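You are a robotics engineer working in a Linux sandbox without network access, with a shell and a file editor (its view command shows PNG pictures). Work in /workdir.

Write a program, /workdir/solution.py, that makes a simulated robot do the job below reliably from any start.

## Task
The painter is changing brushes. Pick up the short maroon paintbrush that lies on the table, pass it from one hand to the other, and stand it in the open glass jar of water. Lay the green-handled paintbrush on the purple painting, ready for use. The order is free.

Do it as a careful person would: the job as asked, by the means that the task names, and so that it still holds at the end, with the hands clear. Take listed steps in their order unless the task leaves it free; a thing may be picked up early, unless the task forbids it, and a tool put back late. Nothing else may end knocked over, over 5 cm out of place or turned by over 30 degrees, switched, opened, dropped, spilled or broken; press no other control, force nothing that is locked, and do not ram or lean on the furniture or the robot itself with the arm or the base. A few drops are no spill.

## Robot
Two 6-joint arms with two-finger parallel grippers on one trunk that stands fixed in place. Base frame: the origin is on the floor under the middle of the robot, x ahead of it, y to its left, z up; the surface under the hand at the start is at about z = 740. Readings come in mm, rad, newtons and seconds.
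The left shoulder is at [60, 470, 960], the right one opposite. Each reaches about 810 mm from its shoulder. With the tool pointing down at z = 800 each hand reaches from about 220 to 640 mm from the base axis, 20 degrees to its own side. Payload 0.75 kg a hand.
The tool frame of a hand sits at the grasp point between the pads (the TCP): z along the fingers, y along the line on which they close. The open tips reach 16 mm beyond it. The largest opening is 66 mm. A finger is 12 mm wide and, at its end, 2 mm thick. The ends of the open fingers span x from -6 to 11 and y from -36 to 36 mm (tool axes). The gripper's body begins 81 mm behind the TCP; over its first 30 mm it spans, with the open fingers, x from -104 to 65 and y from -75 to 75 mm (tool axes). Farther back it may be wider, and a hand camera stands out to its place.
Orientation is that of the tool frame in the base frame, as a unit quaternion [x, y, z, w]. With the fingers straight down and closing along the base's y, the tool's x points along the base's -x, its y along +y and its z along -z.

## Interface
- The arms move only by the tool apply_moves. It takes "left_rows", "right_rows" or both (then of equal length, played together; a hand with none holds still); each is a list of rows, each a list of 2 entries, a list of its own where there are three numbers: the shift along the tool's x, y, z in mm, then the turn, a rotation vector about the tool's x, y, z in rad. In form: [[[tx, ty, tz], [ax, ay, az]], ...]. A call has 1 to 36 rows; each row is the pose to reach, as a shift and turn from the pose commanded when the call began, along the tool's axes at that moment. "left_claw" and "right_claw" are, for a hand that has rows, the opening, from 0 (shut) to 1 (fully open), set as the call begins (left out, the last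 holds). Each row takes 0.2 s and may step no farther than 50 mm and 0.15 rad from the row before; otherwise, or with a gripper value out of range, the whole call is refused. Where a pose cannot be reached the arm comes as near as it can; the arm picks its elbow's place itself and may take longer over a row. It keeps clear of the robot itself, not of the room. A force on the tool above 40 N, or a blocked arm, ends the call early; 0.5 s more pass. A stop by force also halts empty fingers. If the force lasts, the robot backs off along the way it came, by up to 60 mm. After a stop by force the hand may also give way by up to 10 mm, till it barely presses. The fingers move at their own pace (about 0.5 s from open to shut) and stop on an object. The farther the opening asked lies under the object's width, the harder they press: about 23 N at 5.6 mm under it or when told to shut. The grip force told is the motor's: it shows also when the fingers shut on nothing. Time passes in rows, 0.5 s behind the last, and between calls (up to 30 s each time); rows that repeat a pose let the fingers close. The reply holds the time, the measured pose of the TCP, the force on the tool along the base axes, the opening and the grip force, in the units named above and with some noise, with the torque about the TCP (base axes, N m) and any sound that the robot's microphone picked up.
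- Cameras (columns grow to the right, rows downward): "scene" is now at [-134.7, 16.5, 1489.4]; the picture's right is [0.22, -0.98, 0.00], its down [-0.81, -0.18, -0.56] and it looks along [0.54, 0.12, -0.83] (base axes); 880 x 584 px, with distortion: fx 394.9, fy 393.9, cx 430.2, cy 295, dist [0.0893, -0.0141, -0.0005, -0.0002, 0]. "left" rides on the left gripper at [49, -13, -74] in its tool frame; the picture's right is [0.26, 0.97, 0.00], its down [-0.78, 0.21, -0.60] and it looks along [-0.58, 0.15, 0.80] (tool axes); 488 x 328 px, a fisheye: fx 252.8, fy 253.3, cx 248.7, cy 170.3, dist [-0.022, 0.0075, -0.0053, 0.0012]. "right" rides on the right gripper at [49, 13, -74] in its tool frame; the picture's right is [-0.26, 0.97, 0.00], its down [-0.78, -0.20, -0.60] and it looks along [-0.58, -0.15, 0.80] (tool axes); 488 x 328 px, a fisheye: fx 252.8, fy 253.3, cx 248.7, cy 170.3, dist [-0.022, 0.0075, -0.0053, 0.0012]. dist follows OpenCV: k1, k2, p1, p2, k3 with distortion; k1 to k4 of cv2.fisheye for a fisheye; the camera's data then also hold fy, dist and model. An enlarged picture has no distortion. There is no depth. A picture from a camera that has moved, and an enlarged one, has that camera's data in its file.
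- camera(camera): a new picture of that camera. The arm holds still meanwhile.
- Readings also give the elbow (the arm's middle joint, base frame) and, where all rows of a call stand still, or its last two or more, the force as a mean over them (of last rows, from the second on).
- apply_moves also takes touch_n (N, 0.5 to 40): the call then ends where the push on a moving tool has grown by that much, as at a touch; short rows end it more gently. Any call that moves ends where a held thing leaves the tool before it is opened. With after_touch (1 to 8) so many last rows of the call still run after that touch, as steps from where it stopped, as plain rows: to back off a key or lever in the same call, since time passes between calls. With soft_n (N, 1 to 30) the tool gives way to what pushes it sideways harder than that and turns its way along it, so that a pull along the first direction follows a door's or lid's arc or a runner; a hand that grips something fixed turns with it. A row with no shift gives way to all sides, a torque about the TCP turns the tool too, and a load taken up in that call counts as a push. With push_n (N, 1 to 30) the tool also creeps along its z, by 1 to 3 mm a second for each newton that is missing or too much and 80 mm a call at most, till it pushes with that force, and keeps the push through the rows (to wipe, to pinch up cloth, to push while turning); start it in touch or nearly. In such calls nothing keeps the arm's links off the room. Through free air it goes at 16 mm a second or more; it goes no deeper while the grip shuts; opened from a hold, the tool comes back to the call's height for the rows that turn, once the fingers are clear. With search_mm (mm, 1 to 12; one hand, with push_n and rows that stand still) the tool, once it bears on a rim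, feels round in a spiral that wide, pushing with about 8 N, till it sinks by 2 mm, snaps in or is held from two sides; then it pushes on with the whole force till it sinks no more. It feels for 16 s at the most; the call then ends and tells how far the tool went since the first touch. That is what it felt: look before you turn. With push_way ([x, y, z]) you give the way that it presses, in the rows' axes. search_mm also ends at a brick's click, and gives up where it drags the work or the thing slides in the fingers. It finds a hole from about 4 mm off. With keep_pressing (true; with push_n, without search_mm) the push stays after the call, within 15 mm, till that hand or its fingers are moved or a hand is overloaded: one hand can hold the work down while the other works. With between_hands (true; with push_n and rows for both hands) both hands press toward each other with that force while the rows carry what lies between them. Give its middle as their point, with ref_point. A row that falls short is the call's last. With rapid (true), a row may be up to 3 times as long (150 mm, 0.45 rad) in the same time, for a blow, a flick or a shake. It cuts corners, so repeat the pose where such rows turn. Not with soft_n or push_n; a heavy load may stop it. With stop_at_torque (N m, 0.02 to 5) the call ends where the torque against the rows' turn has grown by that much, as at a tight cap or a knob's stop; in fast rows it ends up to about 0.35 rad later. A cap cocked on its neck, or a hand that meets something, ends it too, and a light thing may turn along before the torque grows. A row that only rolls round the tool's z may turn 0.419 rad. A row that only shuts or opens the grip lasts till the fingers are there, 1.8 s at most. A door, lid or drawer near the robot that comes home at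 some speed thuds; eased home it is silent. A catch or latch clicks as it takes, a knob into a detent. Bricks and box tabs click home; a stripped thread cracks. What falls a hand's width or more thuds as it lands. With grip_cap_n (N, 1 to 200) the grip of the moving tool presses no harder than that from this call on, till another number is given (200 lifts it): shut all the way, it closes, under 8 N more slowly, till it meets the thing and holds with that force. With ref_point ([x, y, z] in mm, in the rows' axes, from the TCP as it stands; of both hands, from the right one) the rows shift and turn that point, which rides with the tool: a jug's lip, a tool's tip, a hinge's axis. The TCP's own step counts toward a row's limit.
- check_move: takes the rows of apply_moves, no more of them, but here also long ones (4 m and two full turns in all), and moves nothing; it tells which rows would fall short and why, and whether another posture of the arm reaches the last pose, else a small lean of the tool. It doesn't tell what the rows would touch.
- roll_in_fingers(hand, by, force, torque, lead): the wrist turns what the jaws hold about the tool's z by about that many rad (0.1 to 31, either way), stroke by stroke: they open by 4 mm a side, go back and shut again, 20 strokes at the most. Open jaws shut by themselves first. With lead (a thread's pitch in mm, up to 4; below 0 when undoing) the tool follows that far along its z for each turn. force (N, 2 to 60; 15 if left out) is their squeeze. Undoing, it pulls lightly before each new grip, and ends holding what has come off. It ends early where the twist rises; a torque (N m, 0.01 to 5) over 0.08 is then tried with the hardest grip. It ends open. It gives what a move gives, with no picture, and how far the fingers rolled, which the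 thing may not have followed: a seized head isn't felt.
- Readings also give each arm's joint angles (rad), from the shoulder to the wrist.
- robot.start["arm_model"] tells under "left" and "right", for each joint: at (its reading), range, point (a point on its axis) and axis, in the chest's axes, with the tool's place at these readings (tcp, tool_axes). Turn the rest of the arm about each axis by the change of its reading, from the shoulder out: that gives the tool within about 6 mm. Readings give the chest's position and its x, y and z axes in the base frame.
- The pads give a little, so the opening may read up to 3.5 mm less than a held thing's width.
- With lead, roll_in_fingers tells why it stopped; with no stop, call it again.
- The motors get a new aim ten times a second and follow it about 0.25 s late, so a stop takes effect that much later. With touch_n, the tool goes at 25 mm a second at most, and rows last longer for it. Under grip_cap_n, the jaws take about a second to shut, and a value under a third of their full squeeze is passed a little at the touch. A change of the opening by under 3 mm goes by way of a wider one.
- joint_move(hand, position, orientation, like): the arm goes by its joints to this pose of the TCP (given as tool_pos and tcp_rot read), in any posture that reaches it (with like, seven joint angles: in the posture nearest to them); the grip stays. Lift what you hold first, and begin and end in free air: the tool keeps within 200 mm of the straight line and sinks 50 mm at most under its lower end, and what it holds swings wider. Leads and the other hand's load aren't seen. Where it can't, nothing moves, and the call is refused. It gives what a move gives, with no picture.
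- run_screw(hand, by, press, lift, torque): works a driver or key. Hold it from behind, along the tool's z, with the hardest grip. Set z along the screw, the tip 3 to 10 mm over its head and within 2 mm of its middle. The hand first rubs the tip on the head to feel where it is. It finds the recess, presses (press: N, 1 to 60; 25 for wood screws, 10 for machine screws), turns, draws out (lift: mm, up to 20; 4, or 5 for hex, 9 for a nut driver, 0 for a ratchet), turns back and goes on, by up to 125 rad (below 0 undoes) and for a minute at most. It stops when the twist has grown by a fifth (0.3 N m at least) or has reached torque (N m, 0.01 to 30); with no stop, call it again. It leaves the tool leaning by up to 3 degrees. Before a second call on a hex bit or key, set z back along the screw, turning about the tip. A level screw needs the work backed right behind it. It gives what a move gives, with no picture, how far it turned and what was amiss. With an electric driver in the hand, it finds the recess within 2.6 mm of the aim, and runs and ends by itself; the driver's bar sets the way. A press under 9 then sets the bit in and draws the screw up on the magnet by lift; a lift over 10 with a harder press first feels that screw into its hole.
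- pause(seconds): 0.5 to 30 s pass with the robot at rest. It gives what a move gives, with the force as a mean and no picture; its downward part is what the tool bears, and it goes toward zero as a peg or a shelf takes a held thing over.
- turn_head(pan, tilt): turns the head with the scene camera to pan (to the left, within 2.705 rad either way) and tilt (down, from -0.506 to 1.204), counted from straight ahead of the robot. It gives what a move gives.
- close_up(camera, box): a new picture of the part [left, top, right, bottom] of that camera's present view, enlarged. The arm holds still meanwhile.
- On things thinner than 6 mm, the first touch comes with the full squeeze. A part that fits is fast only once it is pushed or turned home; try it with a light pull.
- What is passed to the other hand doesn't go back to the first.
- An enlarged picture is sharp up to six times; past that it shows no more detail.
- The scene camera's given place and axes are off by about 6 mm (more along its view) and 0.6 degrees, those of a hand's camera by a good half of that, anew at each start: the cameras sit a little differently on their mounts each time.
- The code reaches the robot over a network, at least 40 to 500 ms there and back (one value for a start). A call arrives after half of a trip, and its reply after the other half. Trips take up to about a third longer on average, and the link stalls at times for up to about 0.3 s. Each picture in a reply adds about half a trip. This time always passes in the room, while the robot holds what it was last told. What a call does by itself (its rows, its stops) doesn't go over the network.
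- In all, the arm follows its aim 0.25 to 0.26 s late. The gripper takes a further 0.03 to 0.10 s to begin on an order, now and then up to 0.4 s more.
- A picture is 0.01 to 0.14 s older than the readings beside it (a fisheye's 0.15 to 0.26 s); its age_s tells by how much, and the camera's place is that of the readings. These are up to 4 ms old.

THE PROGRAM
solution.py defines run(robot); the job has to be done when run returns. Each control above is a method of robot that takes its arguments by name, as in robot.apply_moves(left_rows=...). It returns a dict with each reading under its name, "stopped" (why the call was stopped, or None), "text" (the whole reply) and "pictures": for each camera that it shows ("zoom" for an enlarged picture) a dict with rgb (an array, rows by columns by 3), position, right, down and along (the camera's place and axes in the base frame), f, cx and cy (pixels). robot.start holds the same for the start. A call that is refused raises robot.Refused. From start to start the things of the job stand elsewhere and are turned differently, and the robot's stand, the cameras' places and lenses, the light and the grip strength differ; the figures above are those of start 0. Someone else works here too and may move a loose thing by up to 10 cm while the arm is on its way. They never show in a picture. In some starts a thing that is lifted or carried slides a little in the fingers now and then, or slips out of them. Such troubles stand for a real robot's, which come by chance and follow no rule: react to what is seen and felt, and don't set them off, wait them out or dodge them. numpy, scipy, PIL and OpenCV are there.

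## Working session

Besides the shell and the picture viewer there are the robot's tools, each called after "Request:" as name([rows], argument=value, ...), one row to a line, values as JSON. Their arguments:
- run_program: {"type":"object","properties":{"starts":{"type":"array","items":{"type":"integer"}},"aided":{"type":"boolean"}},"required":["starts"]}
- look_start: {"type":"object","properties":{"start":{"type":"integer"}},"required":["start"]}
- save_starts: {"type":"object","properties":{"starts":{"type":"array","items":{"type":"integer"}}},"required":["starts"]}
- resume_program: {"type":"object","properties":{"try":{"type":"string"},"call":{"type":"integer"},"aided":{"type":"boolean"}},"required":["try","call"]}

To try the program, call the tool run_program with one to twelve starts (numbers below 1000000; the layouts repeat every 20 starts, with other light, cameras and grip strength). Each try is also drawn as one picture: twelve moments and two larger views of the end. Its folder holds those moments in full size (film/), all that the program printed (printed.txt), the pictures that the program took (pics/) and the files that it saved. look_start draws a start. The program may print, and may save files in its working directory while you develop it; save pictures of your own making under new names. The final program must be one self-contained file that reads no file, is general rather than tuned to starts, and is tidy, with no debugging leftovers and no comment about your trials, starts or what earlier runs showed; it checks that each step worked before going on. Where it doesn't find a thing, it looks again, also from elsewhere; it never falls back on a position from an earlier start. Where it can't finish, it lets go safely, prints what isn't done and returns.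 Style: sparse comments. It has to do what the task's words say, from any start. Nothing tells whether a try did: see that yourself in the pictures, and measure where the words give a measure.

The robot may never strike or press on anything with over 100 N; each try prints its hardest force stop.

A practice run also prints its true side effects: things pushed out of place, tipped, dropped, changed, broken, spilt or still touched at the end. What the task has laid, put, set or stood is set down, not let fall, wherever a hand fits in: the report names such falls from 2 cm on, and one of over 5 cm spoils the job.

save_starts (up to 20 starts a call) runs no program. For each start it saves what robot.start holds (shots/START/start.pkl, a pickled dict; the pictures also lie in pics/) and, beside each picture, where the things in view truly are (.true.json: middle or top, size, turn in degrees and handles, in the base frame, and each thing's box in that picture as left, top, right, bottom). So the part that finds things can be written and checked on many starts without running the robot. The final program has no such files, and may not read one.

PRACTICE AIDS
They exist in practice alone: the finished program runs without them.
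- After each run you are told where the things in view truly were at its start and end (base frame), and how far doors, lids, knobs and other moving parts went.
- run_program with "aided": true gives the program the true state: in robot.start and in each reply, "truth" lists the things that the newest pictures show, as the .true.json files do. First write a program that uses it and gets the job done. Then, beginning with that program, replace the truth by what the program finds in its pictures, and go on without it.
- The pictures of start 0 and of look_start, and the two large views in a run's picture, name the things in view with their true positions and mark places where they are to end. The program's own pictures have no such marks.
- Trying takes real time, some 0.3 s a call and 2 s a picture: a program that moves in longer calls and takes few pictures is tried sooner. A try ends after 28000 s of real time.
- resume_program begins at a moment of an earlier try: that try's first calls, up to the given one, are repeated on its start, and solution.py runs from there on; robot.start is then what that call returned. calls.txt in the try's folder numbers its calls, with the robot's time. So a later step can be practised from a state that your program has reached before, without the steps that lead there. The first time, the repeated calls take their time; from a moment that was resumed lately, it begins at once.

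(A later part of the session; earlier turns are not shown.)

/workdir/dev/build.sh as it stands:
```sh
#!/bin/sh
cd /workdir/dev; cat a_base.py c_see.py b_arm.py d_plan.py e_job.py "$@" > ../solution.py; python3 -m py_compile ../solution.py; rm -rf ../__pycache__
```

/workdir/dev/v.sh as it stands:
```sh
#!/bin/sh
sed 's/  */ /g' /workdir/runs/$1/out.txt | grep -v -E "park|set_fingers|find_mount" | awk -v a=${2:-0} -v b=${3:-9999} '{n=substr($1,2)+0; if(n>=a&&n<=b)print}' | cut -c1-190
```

Request:
run_program(starts=[93,113,133,153,80,81,82,85,86,87,89,90])

```text
start 93: the program ran to its end; ended at 429 s after 272 calls; force stops 1, the hardest at 40 N; side effects: none; picture: runs/017_start93/film.png
truly, at the start (base frame, mm): short maroon paintbrush middle [289.0, -414.0, 744.0], turned -130.0 degrees; brush jar top [305.0, -266.0, 744.0], turned -116.0 degrees; flat paintbrush middle [613.0, 241.0, 747.0], turned 28.0 degrees; painted canvas panel middle [523.0, -127.0, 742.0], turned 135.0 degrees; glass jar middle [305.0, -266.0, 791.0], turned -116.0 degrees; lid middle [389.0, -530.0, 747.0], turned 135.0 degrees
truly, at the end (base frame, mm): short maroon paintbrush middle [305.0, -251.0, 833.0], turned -82.0 degrees; flat paintbrush middle [464.0, -43.0, 751.0], turned -134.0 degrees; painted canvas panel middle [514.0, -119.0, 742.0], turned 135.0 degrees; lid middle [389.0, -530.0, 747.0], turned 135.0 degrees; glass jar middle [305.0, -266.0, 791.0], turned -116.0 degrees; flat paintbrush middle [298.0, -790.0, 864.0], turned 159.0 degrees; round paintbrush middle [322.0, -774.0, 834.0], turned 109.0 degrees; flat paintbrush middle [370.0, -791.0, 853.0], turned -1.0 degrees; flat paintbrush middle [344.0, -778.0, 832.0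], turned 56.0 degrees; tablet middle [677.0, 647.0, 1034.0], turned 136.0 degrees; flat paintbrush middle [303.0, -810.0, 827.0], turned 174.0 degrees; long maroon paintbrush middle [302.0, -840.0, 880.0], turned -143.0 degrees; flat paintbrush middle [360.0, -804.0, 827.0], turned -29.0 degrees; flat paintbrush middle [309.0, -820.0, 823.0], turned -162.0 degrees; round paintbrush middle [352.0, -828.0, 835.0], turned -38.0 degrees
Setback: the brush does not come over the jar's mouth
Setback: the left arm was stopped: stopped in row 5 (left hand): the force on the tool passed its limit at 40 N (the readings are from after the stop); the commanded pose is now the measured one
Done: the green brush is lying on the painting.
Done: the maroon brush is standing in the jar.

start 113: the program ran to its end; ended at 439 s after 295 calls; force stops 0; side effects: none; picture: runs/017_start113/film.png
truly, at the start (base frame, mm): short maroon paintbrush middle [289.0, -414.0, 744.0], turned -130.0 degrees; brush jar top [305.0, -266.0, 744.0], turned -116.0 degrees; flat paintbrush middle [613.0, 241.0, 747.0], turned 28.0 degrees; painted canvas panel middle [523.0, -127.0, 742.0], turned 135.0 degrees; glass jar middle [305.0, -266.0, 791.0], turned -116.0 degrees; lid middle [389.0, -530.0, 747.0], turned 135.0 degrees; sky blue paint pot middle [714.0, 21.0, 751.0], turned 71.0 degrees; mauve paint pot middle [743.0, -10.0, 751.0], turned -40.0 degrees; black paint pot middle [744.0, 50.0, 751.0], turned -40.0 degrees
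truly, at the end (base frame, mm): short maroon paintbrush middle [304.0, -246.0, 840.0], turned -83.0 degrees; flat paintbrush middle [530.0, -124.0, 751.0], turned 15.0 degrees; painted canvas panel middle [520.0, -123.0, 742.0], turned 135.0 degrees; lid middle [389.0, -530.0, 747.0], turned 135.0 degrees; glass jar middle [305.0, -266.0, 791.0], turned -116.0 degrees; flat paintbrush middle [298.0, -790.0, 864.0], turned 159.0 degrees; round paintbrush middle [322.0, -774.0, 834.0], turned 109.0 degrees; flat paintbrush middle [370.0, -791.0, 853.0], turned -1.0 degrees; flat paintbrush middle [344.0, -778.0, 832.0], turned 56.0 degrees; tablet middle [677.0, 647.0, 1034.0], turned 136.0 degrees; flat paintbrush middle [303.0, -810.0, 827.0], turned 174.0 degrees; long maroon paintbrush middle [302.0, -840.0, 880.0], turned -143.0 degrees; flat paintbrush middle [360.0, -804.0, 827.0], turned -29.0 degrees; flat paintbrush middle [309.0, -820.0, 823.0], turned -162.0 degrees; round paintbrush middle [352.0, -828.0, 835.0], turned -38.0 degrees
Setback: the left arm does not reach the painting
Done: the green brush is lying on the painting.
Done: the maroon brush is standing in the jar.

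start 133: the program ran to its end; ended at 449 s after 293 calls; force stops 0; side effects: none; picture: runs/017_start133/film.png
truly, at the start (base frame, mm): short maroon paintbrush middle [289.0, -414.0, 744.0], turned -130.0 degrees; brush jar top [305.0, -266.0, 744.0], turned -116.0 degrees; flat paintbrush middle [613.0, 241.0, 747.0], turned 29.0 degrees; painted canvas panel middle [523.0, -127.0, 742.0], turned 135.0 degrees; glass jar middle [305.0, -266.0, 791.0], turned -116.0 degrees; lid middle [389.0, -530.0, 747.0], turned 135.0 degrees; round paintbrush middle [322.0, -774.0, 834.0], turned 109.0 degrees; flat paintbrush middle [344.0, -778.0, 832.0], turned 56.0 degrees; flat paintbrush middle [298.0, -790.0, 864.0], turned 159.0 degrees; flat paintbrush middle [370.0, -791.0, 853.0], turned -1.0 degrees
truly, at the end (base frame, mm): short maroon paintbrush middle [304.0, -246.0, 841.0], turned -86.0 degrees; flat paintbrush middle [507.0, -129.0, 751.0], turned 30.0 degrees; painted canvas panel middle [520.0, -124.0, 742.0], turned 135.0 degrees; lid middle [389.0, -530.0, 747.0], turned 135.0 degrees; glass jar middle [305.0, -266.0, 791.0], turned -116.0 degrees; flat paintbrush middle [298.0, -790.0, 864.0], turned 159.0 degrees; round paintbrush middle [322.0, -774.0, 834.0], turned 109.0 degrees; flat paintbrush middle [370.0, -791.0, 853.0], turned -1.0 degrees; flat paintbrush middle [344.0, -778.0, 832.0], turned 56.0 degrees; tablet middle [677.0, 647.0, 1034.0], turned 137.0 degrees; flat paintbrush middle [303.0, -810.0, 827.0], turned 174.0 degrees; long maroon paintbrush middle [302.0, -840.0, 880.0], turned -143.0 degrees; flat paintbrush middle [360.0, -804.0, 827.0], turned -29.0 degrees; flat paintbrush middle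 [309.0, -820.0, 823.0], turned -162.0 degrees; round paintbrush middle [352.0, -828.0, 835.0], turned -38.0 degrees
Setback: the left arm does not reach the painting
Done: the green brush is lying on the painting.
Done: the maroon brush is standing in the jar.

start 153: the program ran to its end; ended at 306 s after 193 calls; force stops 0; side effects: none; picture: runs/017_start153/film.png
truly, at the start (base frame, mm): short maroon paintbrush middle [289.0, -414.0, 744.0], turned -130.0 degrees; brush jar top [305.0, -266.0, 744.0], turned -116.0 degrees; flat paintbrush middle [613.0, 241.0, 747.0], turned 29.0 degrees; painted canvas panel middle [523.0, -127.0, 742.0], turned 135.0 degrees; glass jar middle [305.0, -266.0, 791.0], turned -116.0 degrees; lid middle [389.0, -530.0, 747.0], turned 135.0 degrees; sky blue paint pot middle [714.0, 21.0, 751.0], turned 71.0 degrees
truly, at the end (base frame, mm): short maroon paintbrush middle [305.0, -246.0, 841.0], turned -87.0 degrees; flat paintbrush middle [451.0, -55.0, 751.0], turned -133.0 degrees; painted canvas panel middle [516.0, -119.0, 742.0], turned 135.0 degrees; lid middle [389.0, -530.0, 747.0], turned 135.0 degrees; glass jar middle [305.0, -266.0, 791.0], turned -116.0 degrees; flat paintbrush middle [298.0, -790.0, 864.0], turned 159.0 degrees; round paintbrush middle [322.0, -774.0, 834.0], turned 109.0 degrees; flat paintbrush middle [370.0, -791.0, 853.0], turned -1.0 degrees; flat paintbrush middle [344.0, -778.0, 832.0], turned 56.0 degrees; tablet middle [677.0, 647.0, 1034.0], turned 137.0 degrees; flat paintbrush middle [303.0, -810.0, 827.0], turned 174.0 degrees; long maroon paintbrush middle [302.0, -840.0, 880.0], turned -143.0 degrees; flat paintbrush middle [360.0,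 -804.0, 827.0], turned -29.0 degrees; flat paintbrush middle [309.0, -820.0, 823.0], turned -162.0 degrees; round paintbrush middle [352.0, -828.0, 835.0], turned -38.0 degrees
Done: the green brush is lying on the painting.
Done: the maroon brush is standing in the jar.

start 80: the program ran to its end; ended at 368 s after 237 calls; force stops 0; side effects: none; picture: runs/017_start80/film.png
truly, at the start (base frame, mm): short maroon paintbrush middle [282.0, -180.0, 744.0], turned -150.0 degrees; brush jar top [370.0, -28.0, 744.0], turned -165.0 degrees; flat paintbrush middle [255.0, 364.0, 747.0], turned 77.0 degrees; painted canvas panel middle [460.0, 230.0, 742.0], turned 180.0 degrees; glass jar middle [370.0, -28.0, 791.0], turned -165.0 degrees; sky blue paint pot middle [490.0, 469.0, 751.0], turned 116.0 degrees; mauve paint pot middle [532.0, 468.0, 751.0], turned 5.0 degrees; pink paint pot middle [574.0, 467.0, 751.0], turned -32.0 degrees; black paint pot middle [491.0, 511.0, 751.0], turned 5.0 degrees; grey paint pot middle [533.0, 510.0, 751.0], turned -32.0 degrees; ice blue paint pot middle [616.0, 466.0, 751.0], turned 116.0 degrees; paint palette middle [596.0, 488.0, 748.0], turned 179.0 degrees; red paint pot middle [575.0, 509.0, 751.0], turned -69.0 degrees; violet paint pot middle [658.0, 465.0, 751.0], turned 42.0 degrees; coral paint pot middle [617.0, 508.0, 751.0], turned 5.0 degrees; cream paint pot middle [659.0, 507.0, 751.0], turned 5.0 degrees
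truly, at the end (base frame, mm): short maroon paintbrush middle [390.0, -31.0, 843.0], turned 168.0 degrees; brush jar top [370.0, -28.0, 744.0], turned -165.0 degrees; flat paintbrush middle [443.0, 229.0, 751.0], turned 75.0 degrees; painted canvas panel middle [460.0, 230.0, 742.0], turned 180.0 degrees; sky blue paint pot middle [490.0, 469.0, 751.0], turned 116.0 degrees; black paint pot middle [491.0, 511.0, 751.0], turned 5.0 degrees; mauve paint pot middle [532.0, 468.0, 751.0], turned 5.0 degrees; grey paint pot middle [533.0, 510.0, 751.0], turned -32.0 degrees; paint rag middle [467.0, 679.0, 749.0], its own corners [[536.0, 772.0, 743.0], [401.0, 778.0, 755.0], [401.0, 583.0, 754.0], [539.0, 584.0, 750.0]], 63% lying open; pink paint pot middle [574.0, 467.0, 751.0], turned -32.0 degrees; red paint pot middle [575.0, 509.0, 751.0], turned -69.0 degrees
Done: the green brush is lying on the painting.
Done: the maroon brush is standing in the jar.

start 81: the program ran to its end; ended at 293 s after 210 calls; force stops 0; side effects: none; picture: runs/017_start81/film.png
truly, at the start (base frame, mm): short maroon paintbrush middle [484.0, -141.0, 744.0], turned -128.0 degrees; brush jar top [344.0, -83.0, 744.0], turned 89.0 degrees; flat paintbrush middle [328.0, 511.0, 747.0], turned 4.0 degrees; painted canvas panel middle [460.0, 230.0, 742.0], turned 180.0 degrees; glass jar middle [344.0, -83.0, 791.0], turned 89.0 degrees; sky blue paint pot middle [490.0, 469.0, 751.0], turned 116.0 degrees; mauve paint pot middle [532.0, 468.0, 751.0], turned 5.0 degrees; lid middle [650.0, -150.0, 747.0], turned 180.0 degrees; black paint pot middle [491.0, 511.0, 751.0], turned 5.0 degrees; pink paint pot middle [574.0, 467.0, 751.0], turned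 -32.0 degrees; grey paint pot middle [533.0, 510.0, 751.0], turned -32.0 degrees; paint palette middle [596.0, 488.0, 748.0], turned 179.0 degrees; red paint pot middle [575.0, 509.0, 751.0], turned -69.0 degrees; ice blue paint pot middle [616.0, 466.0, 751.0], turned 116.0 degrees
truly, at the end (base frame, mm): short maroon paintbrush middle [325.0, -80.0, 842.0], turned -8.0 degrees; brush jar top [344.0, -83.0, 744.0], turned 89.0 degrees; flat paintbrush middle [456.0, 221.0, 751.0], turned 46.0 degrees; painted canvas panel middle [465.0, 225.0, 742.0], turned 180.0 degrees; sky blue paint pot middle [490.0, 469.0, 751.0], turned 116.0 degrees; black paint pot middle [491.0, 511.0, 751.0], turned 5.0 degrees; mauve paint pot middle [532.0, 468.0, 751.0], turned 5.0 degrees; grey paint pot middle [533.0, 510.0, 751.0], turned -32.0 degrees; paint rag middle [467.0, 679.0, 749.0], its own corners [[536.0, 772.0, 743.0], [401.0, 778.0, 755.0], [401.0, 583.0, 754.0], [539.0, 584.0, 750.0]], 63% lying open; pink paint pot middle [574.0, 467.0, 751.0], turned -32.0 degrees; red paint pot middle [575.0, 509.0, 751.0], turned -69.0 degrees
Done: the green brush is lying on the painting.
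Done: the maroon brush is standing in the jar.

start 82: the program ran to its end; ended at 307 s after 214 calls; force stops 0; side effects: none; picture: runs/017_start82/film.png
truly, at the start (base frame, mm): short maroon paintbrush middle [448.0, -269.0, 744.0], turned -136.0 degrees; brush jar top [521.0, -51.0, 744.0], turned -65.0 degrees; flat paintbrush middle [357.0, 589.0, 747.0], turned 69.0 degrees; painted canvas panel middle [560.0, 230.0, 742.0], turned 180.0 degrees; glass jar middle [521.0, -51.0, 791.0], turned -65.0 degrees; sky blue paint pot middle [590.0, 469.0, 751.0], turned 116.0 degrees; black paint pot middle [591.0, 511.0, 751.0], turned 5.0 degrees; mauve paint pot middle [632.0, 468.0, 751.0], turned 5.0 degrees; grey paint pot middle [633.0, 510.0, 751.0], turned -32.0 degrees; pink paint pot middle [674.0, 467.0, 751.0], turned -32.0 degrees; red paint pot middle [675.0, 509.0, 751.0], turned -69.0 degrees
truly, at the end (base frame, mm): short maroon paintbrush middle [538.0, -61.0, 842.0], turned 145.0 degrees; flat paintbrush middle [555.0, 222.0, 751.0], turned 63.0 degrees; painted canvas panel middle [554.0, 232.0, 742.0], turned 180.0 degrees; sky blue paint pot middle [590.0, 469.0, 751.0], turned 116.0 degrees; black paint pot middle [591.0, 511.0, 751.0], turned 5.0 degrees
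Done: the green brush is lying on the painting.
Done: the maroon brush is standing in the jar.

start 85: the program ran to its end; ended at 301 s after 197 calls; force stops 0; side effects: none; picture: runs/017_start85/film.png
truly, at the start (base frame, mm): short maroon paintbrush middle [539.0, -219.0, 744.0], turned -139.0 degrees; brush jar top [475.0, -25.0, 744.0], turned 128.0 degrees; flat paintbrush middle [360.0, 457.0, 747.0], turned -14.0 degrees; painted canvas panel middle [510.0, 230.0, 742.0], turned 180.0 degrees; glass jar middle [475.0, -25.0, 791.0], turned 128.0 degrees; sky blue paint pot middle [540.0, 469.0, 751.0], turned 116.0 degrees; mauve paint pot middle [582.0, 468.0, 751.0], turned 5.0 degrees; black paint pot middle [541.0, 511.0, 751.0], turned 5.0 degrees; grey paint pot middle [583.0, 510.0, 751.0], turned -32.0 degrees; pink paint pot middle [624.0, 467.0, 751.0], turned -32.0 degrees; lid middle [700.0, -150.0, 747.0], turned 180.0 degrees; red paint pot middle [625.0, 509.0, 751.0], turned -69.0 degrees
truly, at the end (base frame, mm): short maroon paintbrush middle [457.0, -17.0, 842.0], turned -31.0 degrees; brush jar top [475.0, -25.0, 744.0], turned 128.0 degrees; flat paintbrush middle [507.0, 222.0, 751.0], turned -39.0 degrees; painted canvas panel middle [505.0, 223.0, 742.0], turned 180.0 degrees; sky blue paint pot middle [540.0, 469.0, 751.0], turned 116.0 degrees; black paint pot middle [541.0, 511.0, 751.0], turned 5.0 degrees; mauve paint pot middle [582.0, 468.0, 751.0], turned 5.0 degrees; grey paint pot middle [583.0, 510.0, 751.0], turned -32.0 degrees
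Done: the green brush is lying on the painting.
Done: the maroon brush is standing in the jar.

start 86: the program ran to its end; ended at 339 s after 213 calls; force stops 0; side effects: none; picture: runs/017_start86/film.png
truly, at the start (base frame, mm): short maroon paintbrush middle [348.0, -153.0, 744.0], turned -147.0 degrees; brush jar top [318.0, -23.0, 744.0], turned 1.0 degrees; flat paintbrush middle [295.0, 551.0, 747.0], turned 99.0 degrees; painted canvas panel middle [460.0, 230.0, 742.0], turned 180.0 degrees; glass jar middle [318.0, -23.0, 791.0], turned 1.0 degrees; sky blue paint pot middle [490.0, 469.0, 751.0], turned 116.0 degrees; black paint pot middle [491.0, 511.0, 751.0], turned 5.0 degrees; mauve paint pot middle [532.0, 468.0, 751.0], turned 5.0 degrees; grey paint pot middle [533.0, 510.0, 751.0], turned -32.0 degrees; pink paint pot middle [574.0, 467.0, 751.0], turned -32.0 degrees; red paint pot middle [575.0, 509.0, 751.0], turned -69.0 degrees; paint palette middle [596.0, 488.0, 748.0], turned 179.0 degrees; ice blue paint pot middle [616.0, 466.0, 751.0], turned 116.0 degrees; coral paint pot middle [617.0, 508.0, 751.0], turned 5.0 degrees; violet paint pot middle [658.0, 465.0, 751.0], turned 42.0 degrees; cream paint pot middle [659.0, 507.0, 751.0], turned 5.0 degrees
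truly, at the end (base frame, mm): short maroon paintbrush middle [298.0, -23.0, 841.0], turned -7.0 degrees; brush jar top [318.0, -23.0, 744.0], turned 1.0 degrees; flat paintbrush middle [470.0, 230.0, 751.0], turned 102.0 degrees; painted canvas panel middle [465.0, 231.0, 742.0], turned 180.0 degrees; sky blue paint pot middle [490.0, 469.0, 751.0], turned 116.0 degrees; black paint pot middle [491.0, 511.0, 751.0], turned 5.0 degrees; mauve paint pot middle [532.0, 468.0, 751.0], turned 5.0 degrees; grey paint pot middle [533.0, 510.0, 751.0], turned -32.0 degrees; paint rag middle [467.0, 679.0, 749.0], its own corners [[536.0, 772.0, 743.0], [401.0, 778.0, 755.0], [401.0, 583.0, 754.0], [539.0, 584.0, 750.0]], 63% lying open; pink paint pot middle [574.0, 467.0, 751.0], turned -32.0 degrees; red paint pot middle [575.0, 509.0, 751.0], turned -69.0 degrees
Done: the green brush is lying on the painting.
Done: the maroon brush is standing in the jar.

start 87: the program ran to its end; ended at 307 s after 203 calls; force stops 0; side effects: none; picture: runs/017_start87/film.png
truly, at the start (base frame, mm): short maroon paintbrush middle [311.0, -128.0, 744.0], turned -147.0 degrees; brush jar top [557.0, -21.0, 744.0], turned 25.0 degrees; flat paintbrush middle [287.0, 146.0, 747.0], turned -115.0 degrees; painted canvas panel middle [510.0, 230.0, 742.0], turned 180.0 degrees; sky blue paint pot middle [540.0, 469.0, 751.0], turned 116.0 degrees; mauve paint pot middle [582.0, 468.0, 751.0], turned 5.0 degrees; pink paint pot middle [624.0, 467.0, 751.0], turned -32.0 degrees; black paint pot middle [541.0, 511.0, 751.0], turned 5.0 degrees; grey paint pot middle [583.0, 510.0, 751.0], turned -32.0 degrees; ice blue paint pot middle [666.0, 466.0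, 751.0], turned 116.0 degrees; paint palette middle [646.0, 488.0, 748.0], turned 179.0 degrees; red paint pot middle [625.0, 509.0, 751.0], turned -69.0 degrees; glass jar middle [557.0, -21.0, 791.0], turned 25.0 degrees; violet paint pot middle [708.0, 465.0, 751.0], turned 42.0 degrees; coral paint pot middle [667.0, 508.0, 751.0], turned 5.0 degrees; cream paint pot middle [709.0, 507.0, 751.0], turned 5.0 degrees
truly, at the end (base frame, mm): short maroon paintbrush middle [577.0, -22.0, 842.0], turned 178.0 degrees; brush jar top [557.0, -21.0, 744.0], turned 25.0 degrees; flat paintbrush middle [510.0, 226.0, 751.0], turned -119.0 degrees; painted canvas panel middle [509.0, 231.0, 742.0], turned 180.0 degrees; sky blue paint pot middle [540.0, 469.0, 751.0], turned 116.0 degrees; black paint pot middle [541.0, 511.0, 751.0], turned 5.0 degrees; mauve paint pot middle [582.0, 468.0, 751.0], turned 5.0 degrees; grey paint pot middle [583.0, 510.0, 751.0], turned -32.0 degrees; paint rag middle [517.0, 679.0, 749.0], its own corners [[586.0, 772.0, 743.0], [451.0, 778.0, 755.0], [451.0, 583.0, 754.0], [589.0, 584.0, 750.0]], 63% lying open
Done: the green brush is lying on the painting.
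Done: the maroon brush is standing in the jar.

start 89: the program ran to its end; ended at 317 s after 201 calls; force stops 0; side effects: none; picture: runs/017_start89/film.png
truly, at the start (base frame, mm): short maroon paintbrush middle [496.0, -154.0, 744.0], turned -162.0 degrees; brush jar top [364.0, -11.0, 744.0], turned -124.0 degrees; flat paintbrush middle [309.0, 341.0, 747.0], turned -90.0 degrees; painted canvas panel middle [510.0, 230.0, 742.0], turned -180.0 degrees; glass jar middle [364.0, -11.0, 791.0], turned -124.0 degrees; sky blue paint pot middle [540.0, 469.0, 751.0], turned 116.0 degrees; mauve paint pot middle [582.0, 468.0, 751.0], turned 5.0 degrees; black paint pot middle [541.0, 511.0, 751.0], turned 5.0 degrees
truly, at the end (base frame, mm): short maroon paintbrush middle [384.0, -12.0, 841.0], turned 180.0 degrees; brush jar top [364.0, -11.0, 744.0], turned -124.0 degrees; flat paintbrush middle [518.0, 243.0, 751.0], turned -94.0 degrees; painted canvas panel middle [511.0, 230.0, 742.0], turned -180.0 degrees; sky blue paint pot middle [540.0, 469.0, 751.0], turned 116.0 degrees; black paint pot middle [541.0, 511.0, 751.0], turned 5.0 degrees; mauve paint pot middle [582.0, 468.0, 751.0], turned 5.0 degrees; grey paint pot middle [583.0, 510.0, 751.0], turned -32.0 degrees
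Done: the green brush is lying on the painting.
Done: the maroon brush is standing in the jar.

start 90: the program ran to its end; ended at 309 s after 208 calls; force stops 0; side effects: none; picture: runs/017_start90/film.png
truly, at the start (base frame, mm): short maroon paintbrush middle [463.0, -203.0, 744.0], turned 151.0 degrees; brush jar top [346.0, -67.0, 744.0], turned -11.0 degrees; flat paintbrush middle [282.0, 503.0, 747.0], turned 96.0 degrees; painted canvas panel middle [510.0, 230.0, 742.0], turned 180.0 degrees; glass jar middle [346.0, -67.0, 791.0], turned -11.0 degrees; sky blue paint pot middle [540.0, 469.0, 751.0], turned 116.0 degrees; black paint pot middle [541.0, 511.0, 751.0], turned 5.0 degrees; mauve paint pot middle [582.0, 468.0, 751.0], turned 5.0 degrees; grey paint pot middle [583.0, 510.0, 751.0], turned -32.0 degrees; pink paint pot middle [624.0, 467.0, 751.0], turned -32.0 degrees; red paint pot middle [625.0, 509.0, 751.0], turned -69.0 degrees; paint palette middle [646.0, 488.0, 748.0], turned 179.0 degrees; ice blue paint pot middle [666.0, 466.0, 751.0], turned 116.0 degrees; coral paint pot middle [667.0, 508.0, 751.0], turned 5.0 degrees; paint rag middle [517.0, 679.0, 749.0], its own corners [[586.0, 772.0, 743.0], [451.0, 778.0, 755.0], [451.0, 583.0, 754.0], [589.0, 584.0, 750.0]], 63% lying open; rinse bowl middle [641.0, 613.0, 766.0], turned -145.0 degrees
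truly, at the end (base frame, mm): short maroon paintbrush middle [330.0, -57.0, 840.0], turned -23.0 degrees; brush jar top [346.0, -67.0, 744.0], turned -11.0 degrees; flat paintbrush middle [526.0, 232.0, 751.0], turned 92.0 degrees; painted canvas panel middle [514.0, 230.0, 742.0], turned 180.0 degrees; sky blue paint pot middle [540.0, 469.0, 751.0], turned 116.0 degrees; black paint pot middle [541.0, 511.0, 751.0], turned 5.0 degrees; mauve paint pot middle [582.0, 468.0, 751.0], turned 5.0 degrees; grey paint pot middle [583.0, 510.0, 751.0], turned -32.0 degrees
Done: the green brush is lying on the painting.
Done: the maroon brush is standing in the jar.
```

```bash
cd /workdir; cp solution.py dev/good_017.py; dev/build.sh z_log.py
```

```text
(no output)
```

Request:
run_program(starts=[93], aided=true)

```text
start 93: the program ran to its end; ended at 741 s after 419 calls; force stops 1, the hardest at 40 N; side effects: none; picture: runs/018_start93/film.png
truly, at the start (base frame, mm): short maroon paintbrush middle [289.0, -414.0, 744.0], turned -130.0 degrees; brush jar top [305.0, -266.0, 744.0], turned -116.0 degrees; flat paintbrush middle [613.0, 241.0, 747.0], turned 28.0 degrees; painted canvas panel middle [523.0, -127.0, 742.0], turned 135.0 degrees; glass jar middle [305.0, -266.0, 791.0], turned -116.0 degrees; lid middle [389.0, -530.0, 747.0], turned 135.0 degrees
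truly, at the end (base frame, mm): short maroon paintbrush middle [301.0, -252.0, 834.0], turned -72.0 degrees; flat paintbrush middle [373.0, -59.0, 747.0], turned 46.0 degrees; painted canvas panel middle [523.0, -127.0, 742.0], turned 135.0 degrees; lid middle [389.0, -530.0, 747.0], turned 135.0 degrees; glass jar middle [305.0, -266.0, 791.0], turned -116.0 degrees; flat paintbrush middle [298.0, -790.0, 864.0], turned 159.0 degrees; round paintbrush middle [322.0, -774.0, 834.0], turned 109.0 degrees; flat paintbrush middle [370.0, -791.0, 853.0], turned -1.0 degrees; flat paintbrush middle [344.0, -778.0, 832.0], turned 56.0 degrees; tablet middle [677.0, 647.0, 1034.0], turned 136.0 degrees; flat paintbrush middle [303.0, -810.0, 827.0], turned 174.0 degrees; long maroon paintbrush middle [302.0, -840.0, 880.0], turned -143.0 degrees; flat paintbrush middle [360.0, -804.0, 827.0], turned -29.0 degrees; flat paintbrush middle [309.0, -820.0, 823.0], turned -162.0 degrees; round paintbrush middle [352.0, -828.0, 835.0], turned -38.0 degrees
[66] Setback: the left arm does not reach the painting
[129] Setback: the left arm does not reach the painting
[160] Setback: the green brush is not under the hand
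[195] Setback: the green brush is not under the hand
[228] Setback: the green brush is not under the hand
[255] Setback: the left arm was stopped: stopped in row 12 (left hand): the force on the tool passed its limit at 40 N (the readings are from after the stop); the commanded pose is now the measured one
[281] Setback: the green brush is not under the hand
[419] Not done: the green brush was not seen lying on the painting.
[419] Done: the maroon brush is standing in the jar.
```

```bash
cd /workdir; cp dev/good_017.py solution.py; dev/v.sh 018_start93 | sed -n '/stand_in_jar/,$p' | grep -v -E "find_jar pic|Job.sight_over_jar left|green|painting|lying" | cut -c1-150 | head -70
```

```text
[366 658s] > Job.stand_in_jar left
[367 658s] plan_lean -> 0.09 0.0s
[371 669s] Arm.travel left at [ 294.2 -242.4 1027.4] lag [-0.4 1. -8.3] w 5.1 F [ 1.3 -4. 5.9] q [-0. 0.3 0. ] 
[372 669s] sight_brush pic70 m -> (0.44 B([ 294.4 -244.7 1078.3],[ 3.3 -7.2 -99.7]) S(144,[0])) 0.2s
[372 669s] Arm.check_hold left at [ 294.2 -242.4 1027.4] lag [-0.4 1. -8.3] w 5.1 F [ 1.3 -4. 5.9] q [-0. 0.3 0. ] B([-47.4 -0.1 -17.3],[91.2 0.1 40.9
[372 669s] plan_viewpoint -> ([ 232.8 -381.2 1035. ] [ 197.8 -441.8 1035. ] x[-45.6 -79. -40.8]z[ 20.4 35.4 -91.3]) 0.1s
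[379 681s] sight_brush pic71 m -> (0.62 B([ 281.2 -238. 1080.4],[ 18.2 -17.4 -96.8]) S(184,[ 0. 154.])) 0.1s
[380 681s] sight_brush pic72 m -> (0.83 B([ 294.7 -237. 1079.2],[ 5.9 -11.5 -99.2]) S(208,[ 0. 154.])) 0.1s
[380 681s] Job.sight_over_jar -> B([ 280.9 -239.1 1067.5],[ 6. -11.3 -99.2]) 1.0s
[382 686s] Arm.steer left at [ 306.2 -251.2 967.9] lag [ -2.5 0.4 -13.2] w 5.1 F [-9.3 29.2 -0.8] q [ 0. 0.3 -0. ] 
[384 687s] sight_brush pic73 m -> (0.58 B([ 300.1 -251.3 1020.6],[ -0.1 -6.2 -99.8]) S(155,[ 0. 154.])) 0.1s
[385 687s] sight_brush pic74 m -> (0.84 B([ 307.6 -252.7 1025.1],[ 4.7 -4.1 -99.8]) S(204,[ 0. 154.])) 0.1s
[385 687s] Job.sight_over_jar -> B([ 297.5 -249.2 1017.6],[ 2.5 -7.5 -99.7]) 0.8s
[387 692s] Arm.steer left at [ 307.6 -254.4 917.6] lag [ -1. 1.5 -12.2] w 5.1 F [-3.6 12.4 5.4] q [ 0. 0.2 -0. ] 
[399 706s] Arm.feel_down left at [ 308.1 -255.7 894.9] lag [-0.5 0.2 -9.4] w 5.1 F [0. 0.6 3.1] q [-0. 0.1 -0. ] True 
[403 714s] Arm.let_go left at [ 295.4 -216.6 950.4] lag [ 0.3 -0.5 -40.1] w 66.0 F [ 7.7 -25.8 -3.4] q [-0. 0.1 0. ] 
[411 727s] > Job.survey
[418 736s] find_jar -> (0.42 [ 301. -263. 842.]) 3.7s
[418 736s] > Job.maroon_stands_in_jar
[419 736s] sight_brush pic78 m -> (0.25 B([ 302.1 -204.4 924.2],[ -7.3 -44.3 -89.4]) S(103,[])) 0.2s
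[419 736s] Job.maroon_stands_in_jar -> True 0.2s
[419 736s] PRINT Done: the maroon brush is standing in the jar.
[419 736s] cpu 139.485700214
```

```bash
cd /workdir; dev/v.sh 018_start93 0 160 | grep -v -E "find_jar pic|Job.recover|Job.survey|steer" | cut -c1-150; dev/v.sh 018_start93 240 256 | cut -c1-150 | tail -9
```

```text
[10 13s] find_jar -> (0.46 [ 301. -263. 842.]) 4.3s
[10 13s] > Job.fetch g
[10 13s] find_lying g -> (0.93 B([509. 183.9 747. ],[88.4 46.8 0. ])) 1.1s
[10 13s] find_painting -> (0.79 P([ 520. -126. 744.],[70.7 70.7 0. ])) 0.3s
[10 13s] plan_grasps g -> ((0.85 ([626.3 247.4 755.8] x[-85.9 -48.3 -17.2]z[ 21.8 -4. -97.5]))) 0.1s
[10 13s] plan_grasps g -> () 0.0s
[10 13s] plan_grasps g -> ((0.85 ([626.3 247.4 755.8] x[-85.9 -48.3 -17.2]z[ 21.8 -4. -97.5]))) 0.1s
[12 26s] Arm.travel left at [523.4 190.9 895.9] lag [ -1. 0.8 -11.1] w 66.0 F [ 5.7 -3.1 3.3] q [-0. 1.4 -1.1] 
[14 26s] find_lying pic4 g -> (0.95 B([507.7 183.8 745.9],[88.9 45.8 -2.6])) 0.7s
[14 26s] plan_grasps g -> ((0.84 ([625.7 246. 751.1] x[-86.4 -47.3 -17.2]z[ 21.7 -4.2 -97.5]))) 0.1s
[23 39s] sight_brush pic5 g -> (0.50 B([506.7 186.6 746.5],[88.9 45.8 -2.1]) S(130,[173.])) 0.1s
[34 53s] Arm.feel_down left at [626.4 248.4 759.4] lag [-3.6 0.6 -6. ] w 32.6 F [-2.8 2.1 9.3] q [ 0. 1. -0.9] True 
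[42 64s] sight_brush pic6 g -> (0.32 B([497.3 179. 785.9],[88.8 45.9 -3.9]) S(119,[173.])) 0.2s
[42 64s] Arm.check_hold left at [628.5 248. 795.6] lag [ -9.9 3.5 -33.4] w 12.4 F [-4.1 2.1 -6.4] q [ 0. 1.2 -0.9] B([148.2 -0. -10.3],[-98.5 0.4 17.2
[43 64s] find_painting pic7 -> (0.78 P([ 520. -126. 744.],[70.7 70.7 0. ])) 0.3s
[43 64s] > Job.put_aside left (right)
[43 64s] plan_grasps g -> ((0.30 ([370.7 0.7 756. ] x[-70.7 -70.7 0. ]z[ 0. 0. -100.]))) 0.1s
[48 80s] Arm.travel left at [388.1 21.1 794.3] lag [-1.9 1.9 -3.1] w 12.4 F [ 2.3 -4.6 4.7] q [ 0.2 1.3 -1.8] 
[48 80s] > Job.lay left ([390. 19.2 762.4] x[-69.9 -69.4 -17.2]z[ 12.2 12.2 -98.5])
[49 80s] sight_brush pic8 g -> (0.37 B([287.7 -77.4 775.5],[71.2 70.1 4.9]) S(117,[173.])) 0.1s
[49 80s] Arm.check_hold left at [388.1 21.1 794.3] lag [-1.9 1.9 -3.1] w 12.4 F [ 2.3 -4.6 4.7] q [ 0.2 1.3 -1.8] B([148.2 -0. -10.3],[-98.5 0.4 17.2]
[62 96s] Arm.feel_down left at [391.9 16.8 759.7] lag [-2.4 2.4 -8.6] w 12.4 F [ 2.7 -5.1 3.5] q [ 0.2 1.3 -1.8] True 
[66 103s] Arm.let_go left at [389.1 22.8 796.1] lag [ -5.2 8.4 -32.2] w 35.4 F [-1. 0.4 -8.8] q [ 0.2 1.4 -1.8] 
[66 103s] PRINT Setback: the left arm does not reach the painting
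[81 123s] find_jar -> (0.46 [ 301. -263. 842.]) 4.9s
[81 123s] > Job.fetch g
[81 123s] find_lying g -> (0.67 B([296.6 -77.5 747. ],[70.4 71. -0. ])) 8.5s
[81 123s] find_painting -> (0.79 P([ 520. -126. 744.],[70.7 70.7 0. ])) 0.2s
[81 123s] plan_grasps g -> ((0.45 ([391.6 18.4 756. ] x[70.4 71. 0. ]z[ 0. 0. -100.]))) 0.1s
[81 123s] plan_grasps g -> ((0.70 ([390.5 17.3 755.9] x[-69.3 -70. -17.4]z[ 12.2 12.3 -98.5]))) 0.1s
[81 123s] plan_grasps g -> ((0.45 ([391.6 18.4 756. ] x[70.4 71. 0. ]z[ 0. 0. -100.]))) 0.1s
[83 147s] Arm.travel left at [405.8 36.4 891.6] lag [ -0.9 2.8 -15.4] w 66.0 F [ 11.7 -14.4 4.2] q [0. 1.5 1.5] 
[85 147s] find_lying pic13 g -> (0.92 B([292.8 -77.8 748.9],[71.4 70. -1.7])) 0.9s
[85 147s] plan_grasps g -> ((0.11 ([389.2 16.7 755.6] x[71.4 70. 0. ]z[ 0. 0. -100.]))) 0.2s
[92 158s] sight_brush pic14 g -> (0.88 B([293.6 -79.9 748.7],[71.3 70.1 -2.3]) S(232,[ 0. 173.])) 0.1s
[103 171s] Arm.feel_down left at [390.5 14.6 757.9] lag [-3.5 3.3 -8. ] w 31.6 F [-12.1 17.3 4.9] q [0. 1.2 1.4] True 
[110 180s] sight_brush pic15 g -> (0.92 B([295.4 -79.7 783.2],[71. 70.4 -1.7]) S(228,[ 0. 173.])) 0.1s
[110 180s] Arm.check_hold left at [390.8 14.6 792. ] lag [ -6.3 8.7 -32.5] w 12.4 F [ 0.1 0. -7.9] q [-0. 1.4 1.4] B([-135. 0. 6.8],[100. -0. 1.7])
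[111 180s] find_painting pic16 -> (0.59 P([ 520. -126. 744.],[70.7 70.7 0. ])) 0.3s
[111 180s] > Job.put_aside left (right)
[111 180s] plan_grasps g -> ((0.01 ([380.6 -49.4 756. ] x[-70.7 -70.7 0. ]z[ 0. 0. -100.]))) 0.1s
[115 193s] Arm.travel left at [377.8 -46.9 785.9] lag [-1.4 1.3 -4.9] w 12.4 F [0.3 0.8 3.9] q [0.1 1.1 1.3] 
[115 193s] > Job.lay left ([379.2 -48.2 755.8] x[70.5 70.9 1.6]z[ 15.9 -13.5 -97.8])
[116 193s] sight_brush pic17 g -> (0.90 B([ 284.5 -143.4 775.4],[70.8 70.6 -0. ]) S(229,[ 0. 173.])) 0.1s
[116 193s] Arm.check_hold left at [377.8 -46.9 785.9] lag [-1.4 1.3 -4.9] w 12.4 F [0.3 0.8 3.9] q [0.1 1.1 1.3] B([-135. 0. 6.8],[100. -0. 1.7])
[124 203s] Arm.feel_down left at [379.4 -49.1 759.2] lag [ -2.9 2.1 -10. ] w 12.4 F [-3.1 3.8 2.1] q [0.1 1. 1.3] True 
[129 211s] Arm.let_go left at [376.6 -42.9 795.3] lag [ -5.7 8.3 -33.9] w 35.4 F [-1.1 0.7 -8. ] q [0.1 1.2 1.3] 
[129 211s] PRINT Setback: the left arm does not reach the painting
[143 232s] find_jar -> (0.46 [ 301. -263. 842.]) 4.1s
[143 232s] > Job.fetch g
[143 232s] find_lying g -> (0.45 B([413.7 -18.7 747. ],[-70. -71.4 -0. ])) 7.4s
[143 232s] find_painting -> (0.82 P([ 520. -126. 744.],[70.7 70.7 0. ])) 0.3s
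[143 232s] plan_grasps g -> ((1.76 ([ 316.6 -112.4 755.2] x[-70. -71.4 -0. ]z[ 29. -28.5 -91.4]))) 0.1s
[143 232s] plan_grasps g -> ((0.34 ([ 319.2 -115. 756. ] x[-70. -71.4 0. ]z[ 0. 0. -100.]))) 0.2s
[143 232s] plan_grasps g -> ((0.34 ([ 319.2 -115. 756. ] x[-70. -71.4 0. ]z[ 0. 0. -100.]))) 0.1s
[145 251s] Arm.travel right at [ 304.7 -131.8 904.9] lag [ 0.6 -1.4 -2.1] w 66.0 F [1.5 1.4 5.6] q [0. 1.1 0.1] 
[147 251s] find_lying pic22 g -> (0.88 B([ 288.8 -130. 751.1],[68.9 72.4 1.3])) 0.6s
[147 251s] plan_grasps g -> ((0.11 ([381.8 -32.2 761.9] x[-68.9 -72.5 0. ]z[ 0. 0. -100.]))) 0.1s
[147 251s] plan_grasps g -> ((0.11 ([381.8 -32.2 761.9] x[-68.9 -72.5 0. ]z[ 0. 0. -100.]))) 0.1s
[151 260s] Arm.travel right at [ 299.1 -119.7 905.5] lag [-1. -1.7 -1.5] w 66.0 F [1.7 0.9 5.1] q [0. 1.2 0.2] 
[153 260s] find_lying pic24 g -> (0.89 B([ 288.4 -129.7 750.1],[69.1 72.3 0. ])) 0.6s
[153 260s] plan_grasps g -> ((0.12 ([381.7 -32.1 759.2] x[-69.1 -72.3 0. ]z[ 0. 0. -100.]))) 0.1s
[160 272s] sight_brush pic25 g -> (0.20 B([ 291.8 -148.1 753.9],[63.3 77.4 -0.1]) S(102,[173.])) 0.2s
[160 272s] PRINT Setback: the green brush is not under the hand
[247 443s] Arm.travel left at [ 296.5 567.2 1006.6] lag [-3.5 -2.8 -3.4] w 66.0 F [-10.7 -6. -2.6] q [-0. 1.7 -0. ] 
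[248 443s] find_lying pic46 g -> (0.00 None) 1.2s
[250 450s] Arm.travel left at [ 300.2 61.1 1004.2] lag [ 0.2 1.1 -5.8] w 66.0 F [-14.4 25.9 -9.5] q [-0. 2.1 -0. ] 
[251 450s] find_lying pic47 g -> (0.24 B([ 281. -147.9 747. ],[70.3 71.1 0. ])) 7.9s
[253 463s] Arm.travel left at [ 521.8 149.6 1002.1] lag [ 1.8 -0.4 -7.9] w 66.0 F [-22.2 13.4 -7.8] q [-0. 1.8 0. ] 
[254 463s] find_lying pic48 g -> (0.13 B([ 269.8 -133.3 747.1],[80. 60. -0.])) 4.1s
[255 471s] TEXT apply_moves ['stopped in row 12 (left hand): the force on the tool passed its limit at 40 N (the readings are from after the stop); th
[255 471s] PRINT Setback: the left arm was stopped: stopped in row 12 (left hand): the force on the tool passed its limit at 40 N (the readings are fr
[255 471s] > Job.recover
```

```bash
cd /workdir; ls; ls dev; md5sum solution.py dev/good_017.py; wc -l dev/*.py; cat dev/build.sh dev/v.sh dev/p.py dev/ed.py dev/lib.py
```

```text
dev
pics
runs
shots
solution.py
start0
a_base.py
aided_job.py
b_arm.py
build.sh
c_see.py
d_plan.py
e_job.py
ed.py
good_015.py
good_016.py
good_017.py
lib.py
mont.py
p.py
tools.py
v.sh
y_fault.py
y_table.py
z_log.py
b9095b2d4cb07fea6dcfd4557e0539f7  solution.py
b9095b2d4cb07fea6dcfd4557e0539f7  dev/good_017.py
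   226 dev/a_base.py
   134 dev/aided_job.py
   210 dev/b_arm.py
   261 dev/c_see.py
   201 dev/d_plan.py
   408 dev/e_job.py
     7 dev/ed.py
  1298 dev/good_015.py
  1306 dev/good_016.py
  1306 dev/good_017.py
    38 dev/lib.py
    15 dev/mont.py
     9 dev/p.py
    19 dev/tools.py
    62 dev/y_fault.py
     1 dev/y_table.py
    61 dev/z_log.py
  5562 total
#!/bin/sh
cd /workdir/dev; cat a_base.py c_see.py b_arm.py d_plan.py e_job.py "$@" > ../solution.py; python3 -m py_compile ../solution.py; rm -rf ../__pycache__
#!/bin/sh
sed 's/  */ /g' /workdir/runs/$1/out.txt | grep -v -E "park|set_fingers|find_mount" | awk -v a=${2:-0} -v b=${3:-9999} '{n=substr($1,2)+0; if(n>=a&&n<=b)print}' | cut -c1-190
import sys
exec(open('/workdir/dev/lib.py').read())
ims=[];lab=[]
cols,w=int(sys.argv[1]),int(sys.argv[2])
for a in sys.argv[3:]:
    r,ns=a.split(':'); L=load('/workdir/runs/'+r)
    for n in ns.split(','):
        ims.append(L[int(n)]['pic']['rgb'][...,::-1].copy()); lab.append(r[4:]+' '+n+' '+L[int(n)]['cam'])
mont(ims,cols,w,labels=lab)
def sub(p,*pairs):
    p='/workdir/dev/'+p
    s=open(p).read()
    for a,b in pairs:
        assert s.count(a)==1,(p,a,s.count(a))
        s=s.replace(a,b)
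    open(p,'w').write(s)
import sys; sys.path.insert(0,'/workdir/dev')
from tools import *
for f in ['a_base','c_see','b_arm','d_plan','e_job']:
    exec(compile(open(f'/workdir/dev/{f}.py').read(),f,'exec'))
RUNS=sorted(glob.glob('/workdir/runs/00[67]*'))
def tbrush(e,kind):
    t=e['T']['short maroon paintbrush' if kind is MAROON else 'flat paintbrush']
    d=turn(EZ,np.radians(t['yaw']))@EX
    return Brush(np.array(t['centre'])-kind.length/2*d,d)
def entries(tags,runs=RUNS):
    for r in runs:
        for e in load(r):
            if e['tag'] in tags: yield e
def draw(view,S,im=None,r=1):
    im=view.rgb[...,::-1].copy() if im is None else im
    if S is not None:
        for u in view.project(S.origin+100*S.edges): cv2.circle(im,tuple(np.rint(u).astype(int)),r-1,(0,255,0),-1)
        for u,p in zip(view.project(S.origin+100*S.ends),S.places): cv2.circle(im,tuple(np.rint(u).astype(int)),4*r,(255,255,0) if p else (0,255,255),r)
    return im
MOUNT={}
def cal(e):
    v=View(e['pic'])
    if e['cam']=='scene': return v
    key=(e['run'],e['cam'])
    if key not in MOUNT:
        MOUNT[key]=max((find_mount(View(x['pic']),x[x['cam']][:2],x[x['cam']][2]) for x in load('/workdir/runs/'+e['run']) if x['cam']==e['cam'] and x[x['cam']][2]>60 and x['pic'].get('model')=='fisheye'),key=lambda r:r[0])[1]
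    v.origin=e[e['cam']][0]+e[e['cam']][1]@MOUNT[key]
    return v
np.set_printoptions(linewidth=200,suppress=True,precision=1)
def survey(r):
    es=list(entries(['wide','tile'],[r])); return Mosaic(View(es[0]['pic']),[View(e['pic']) for e in es[1:]]),es[-1]
_L={}
def vw(r,n):
    if r not in _L: _L.clear(); _L[r]=load('/workdir/runs/'+r)
    e=_L[r][n]; v=View(e['pic'])
    if e['cam']!='scene': p,R,w,o=e[e['cam']]; v.origin=p+R@o
    return v
def B(b,w): return Brush(np.array(b,float),unit(w))
```

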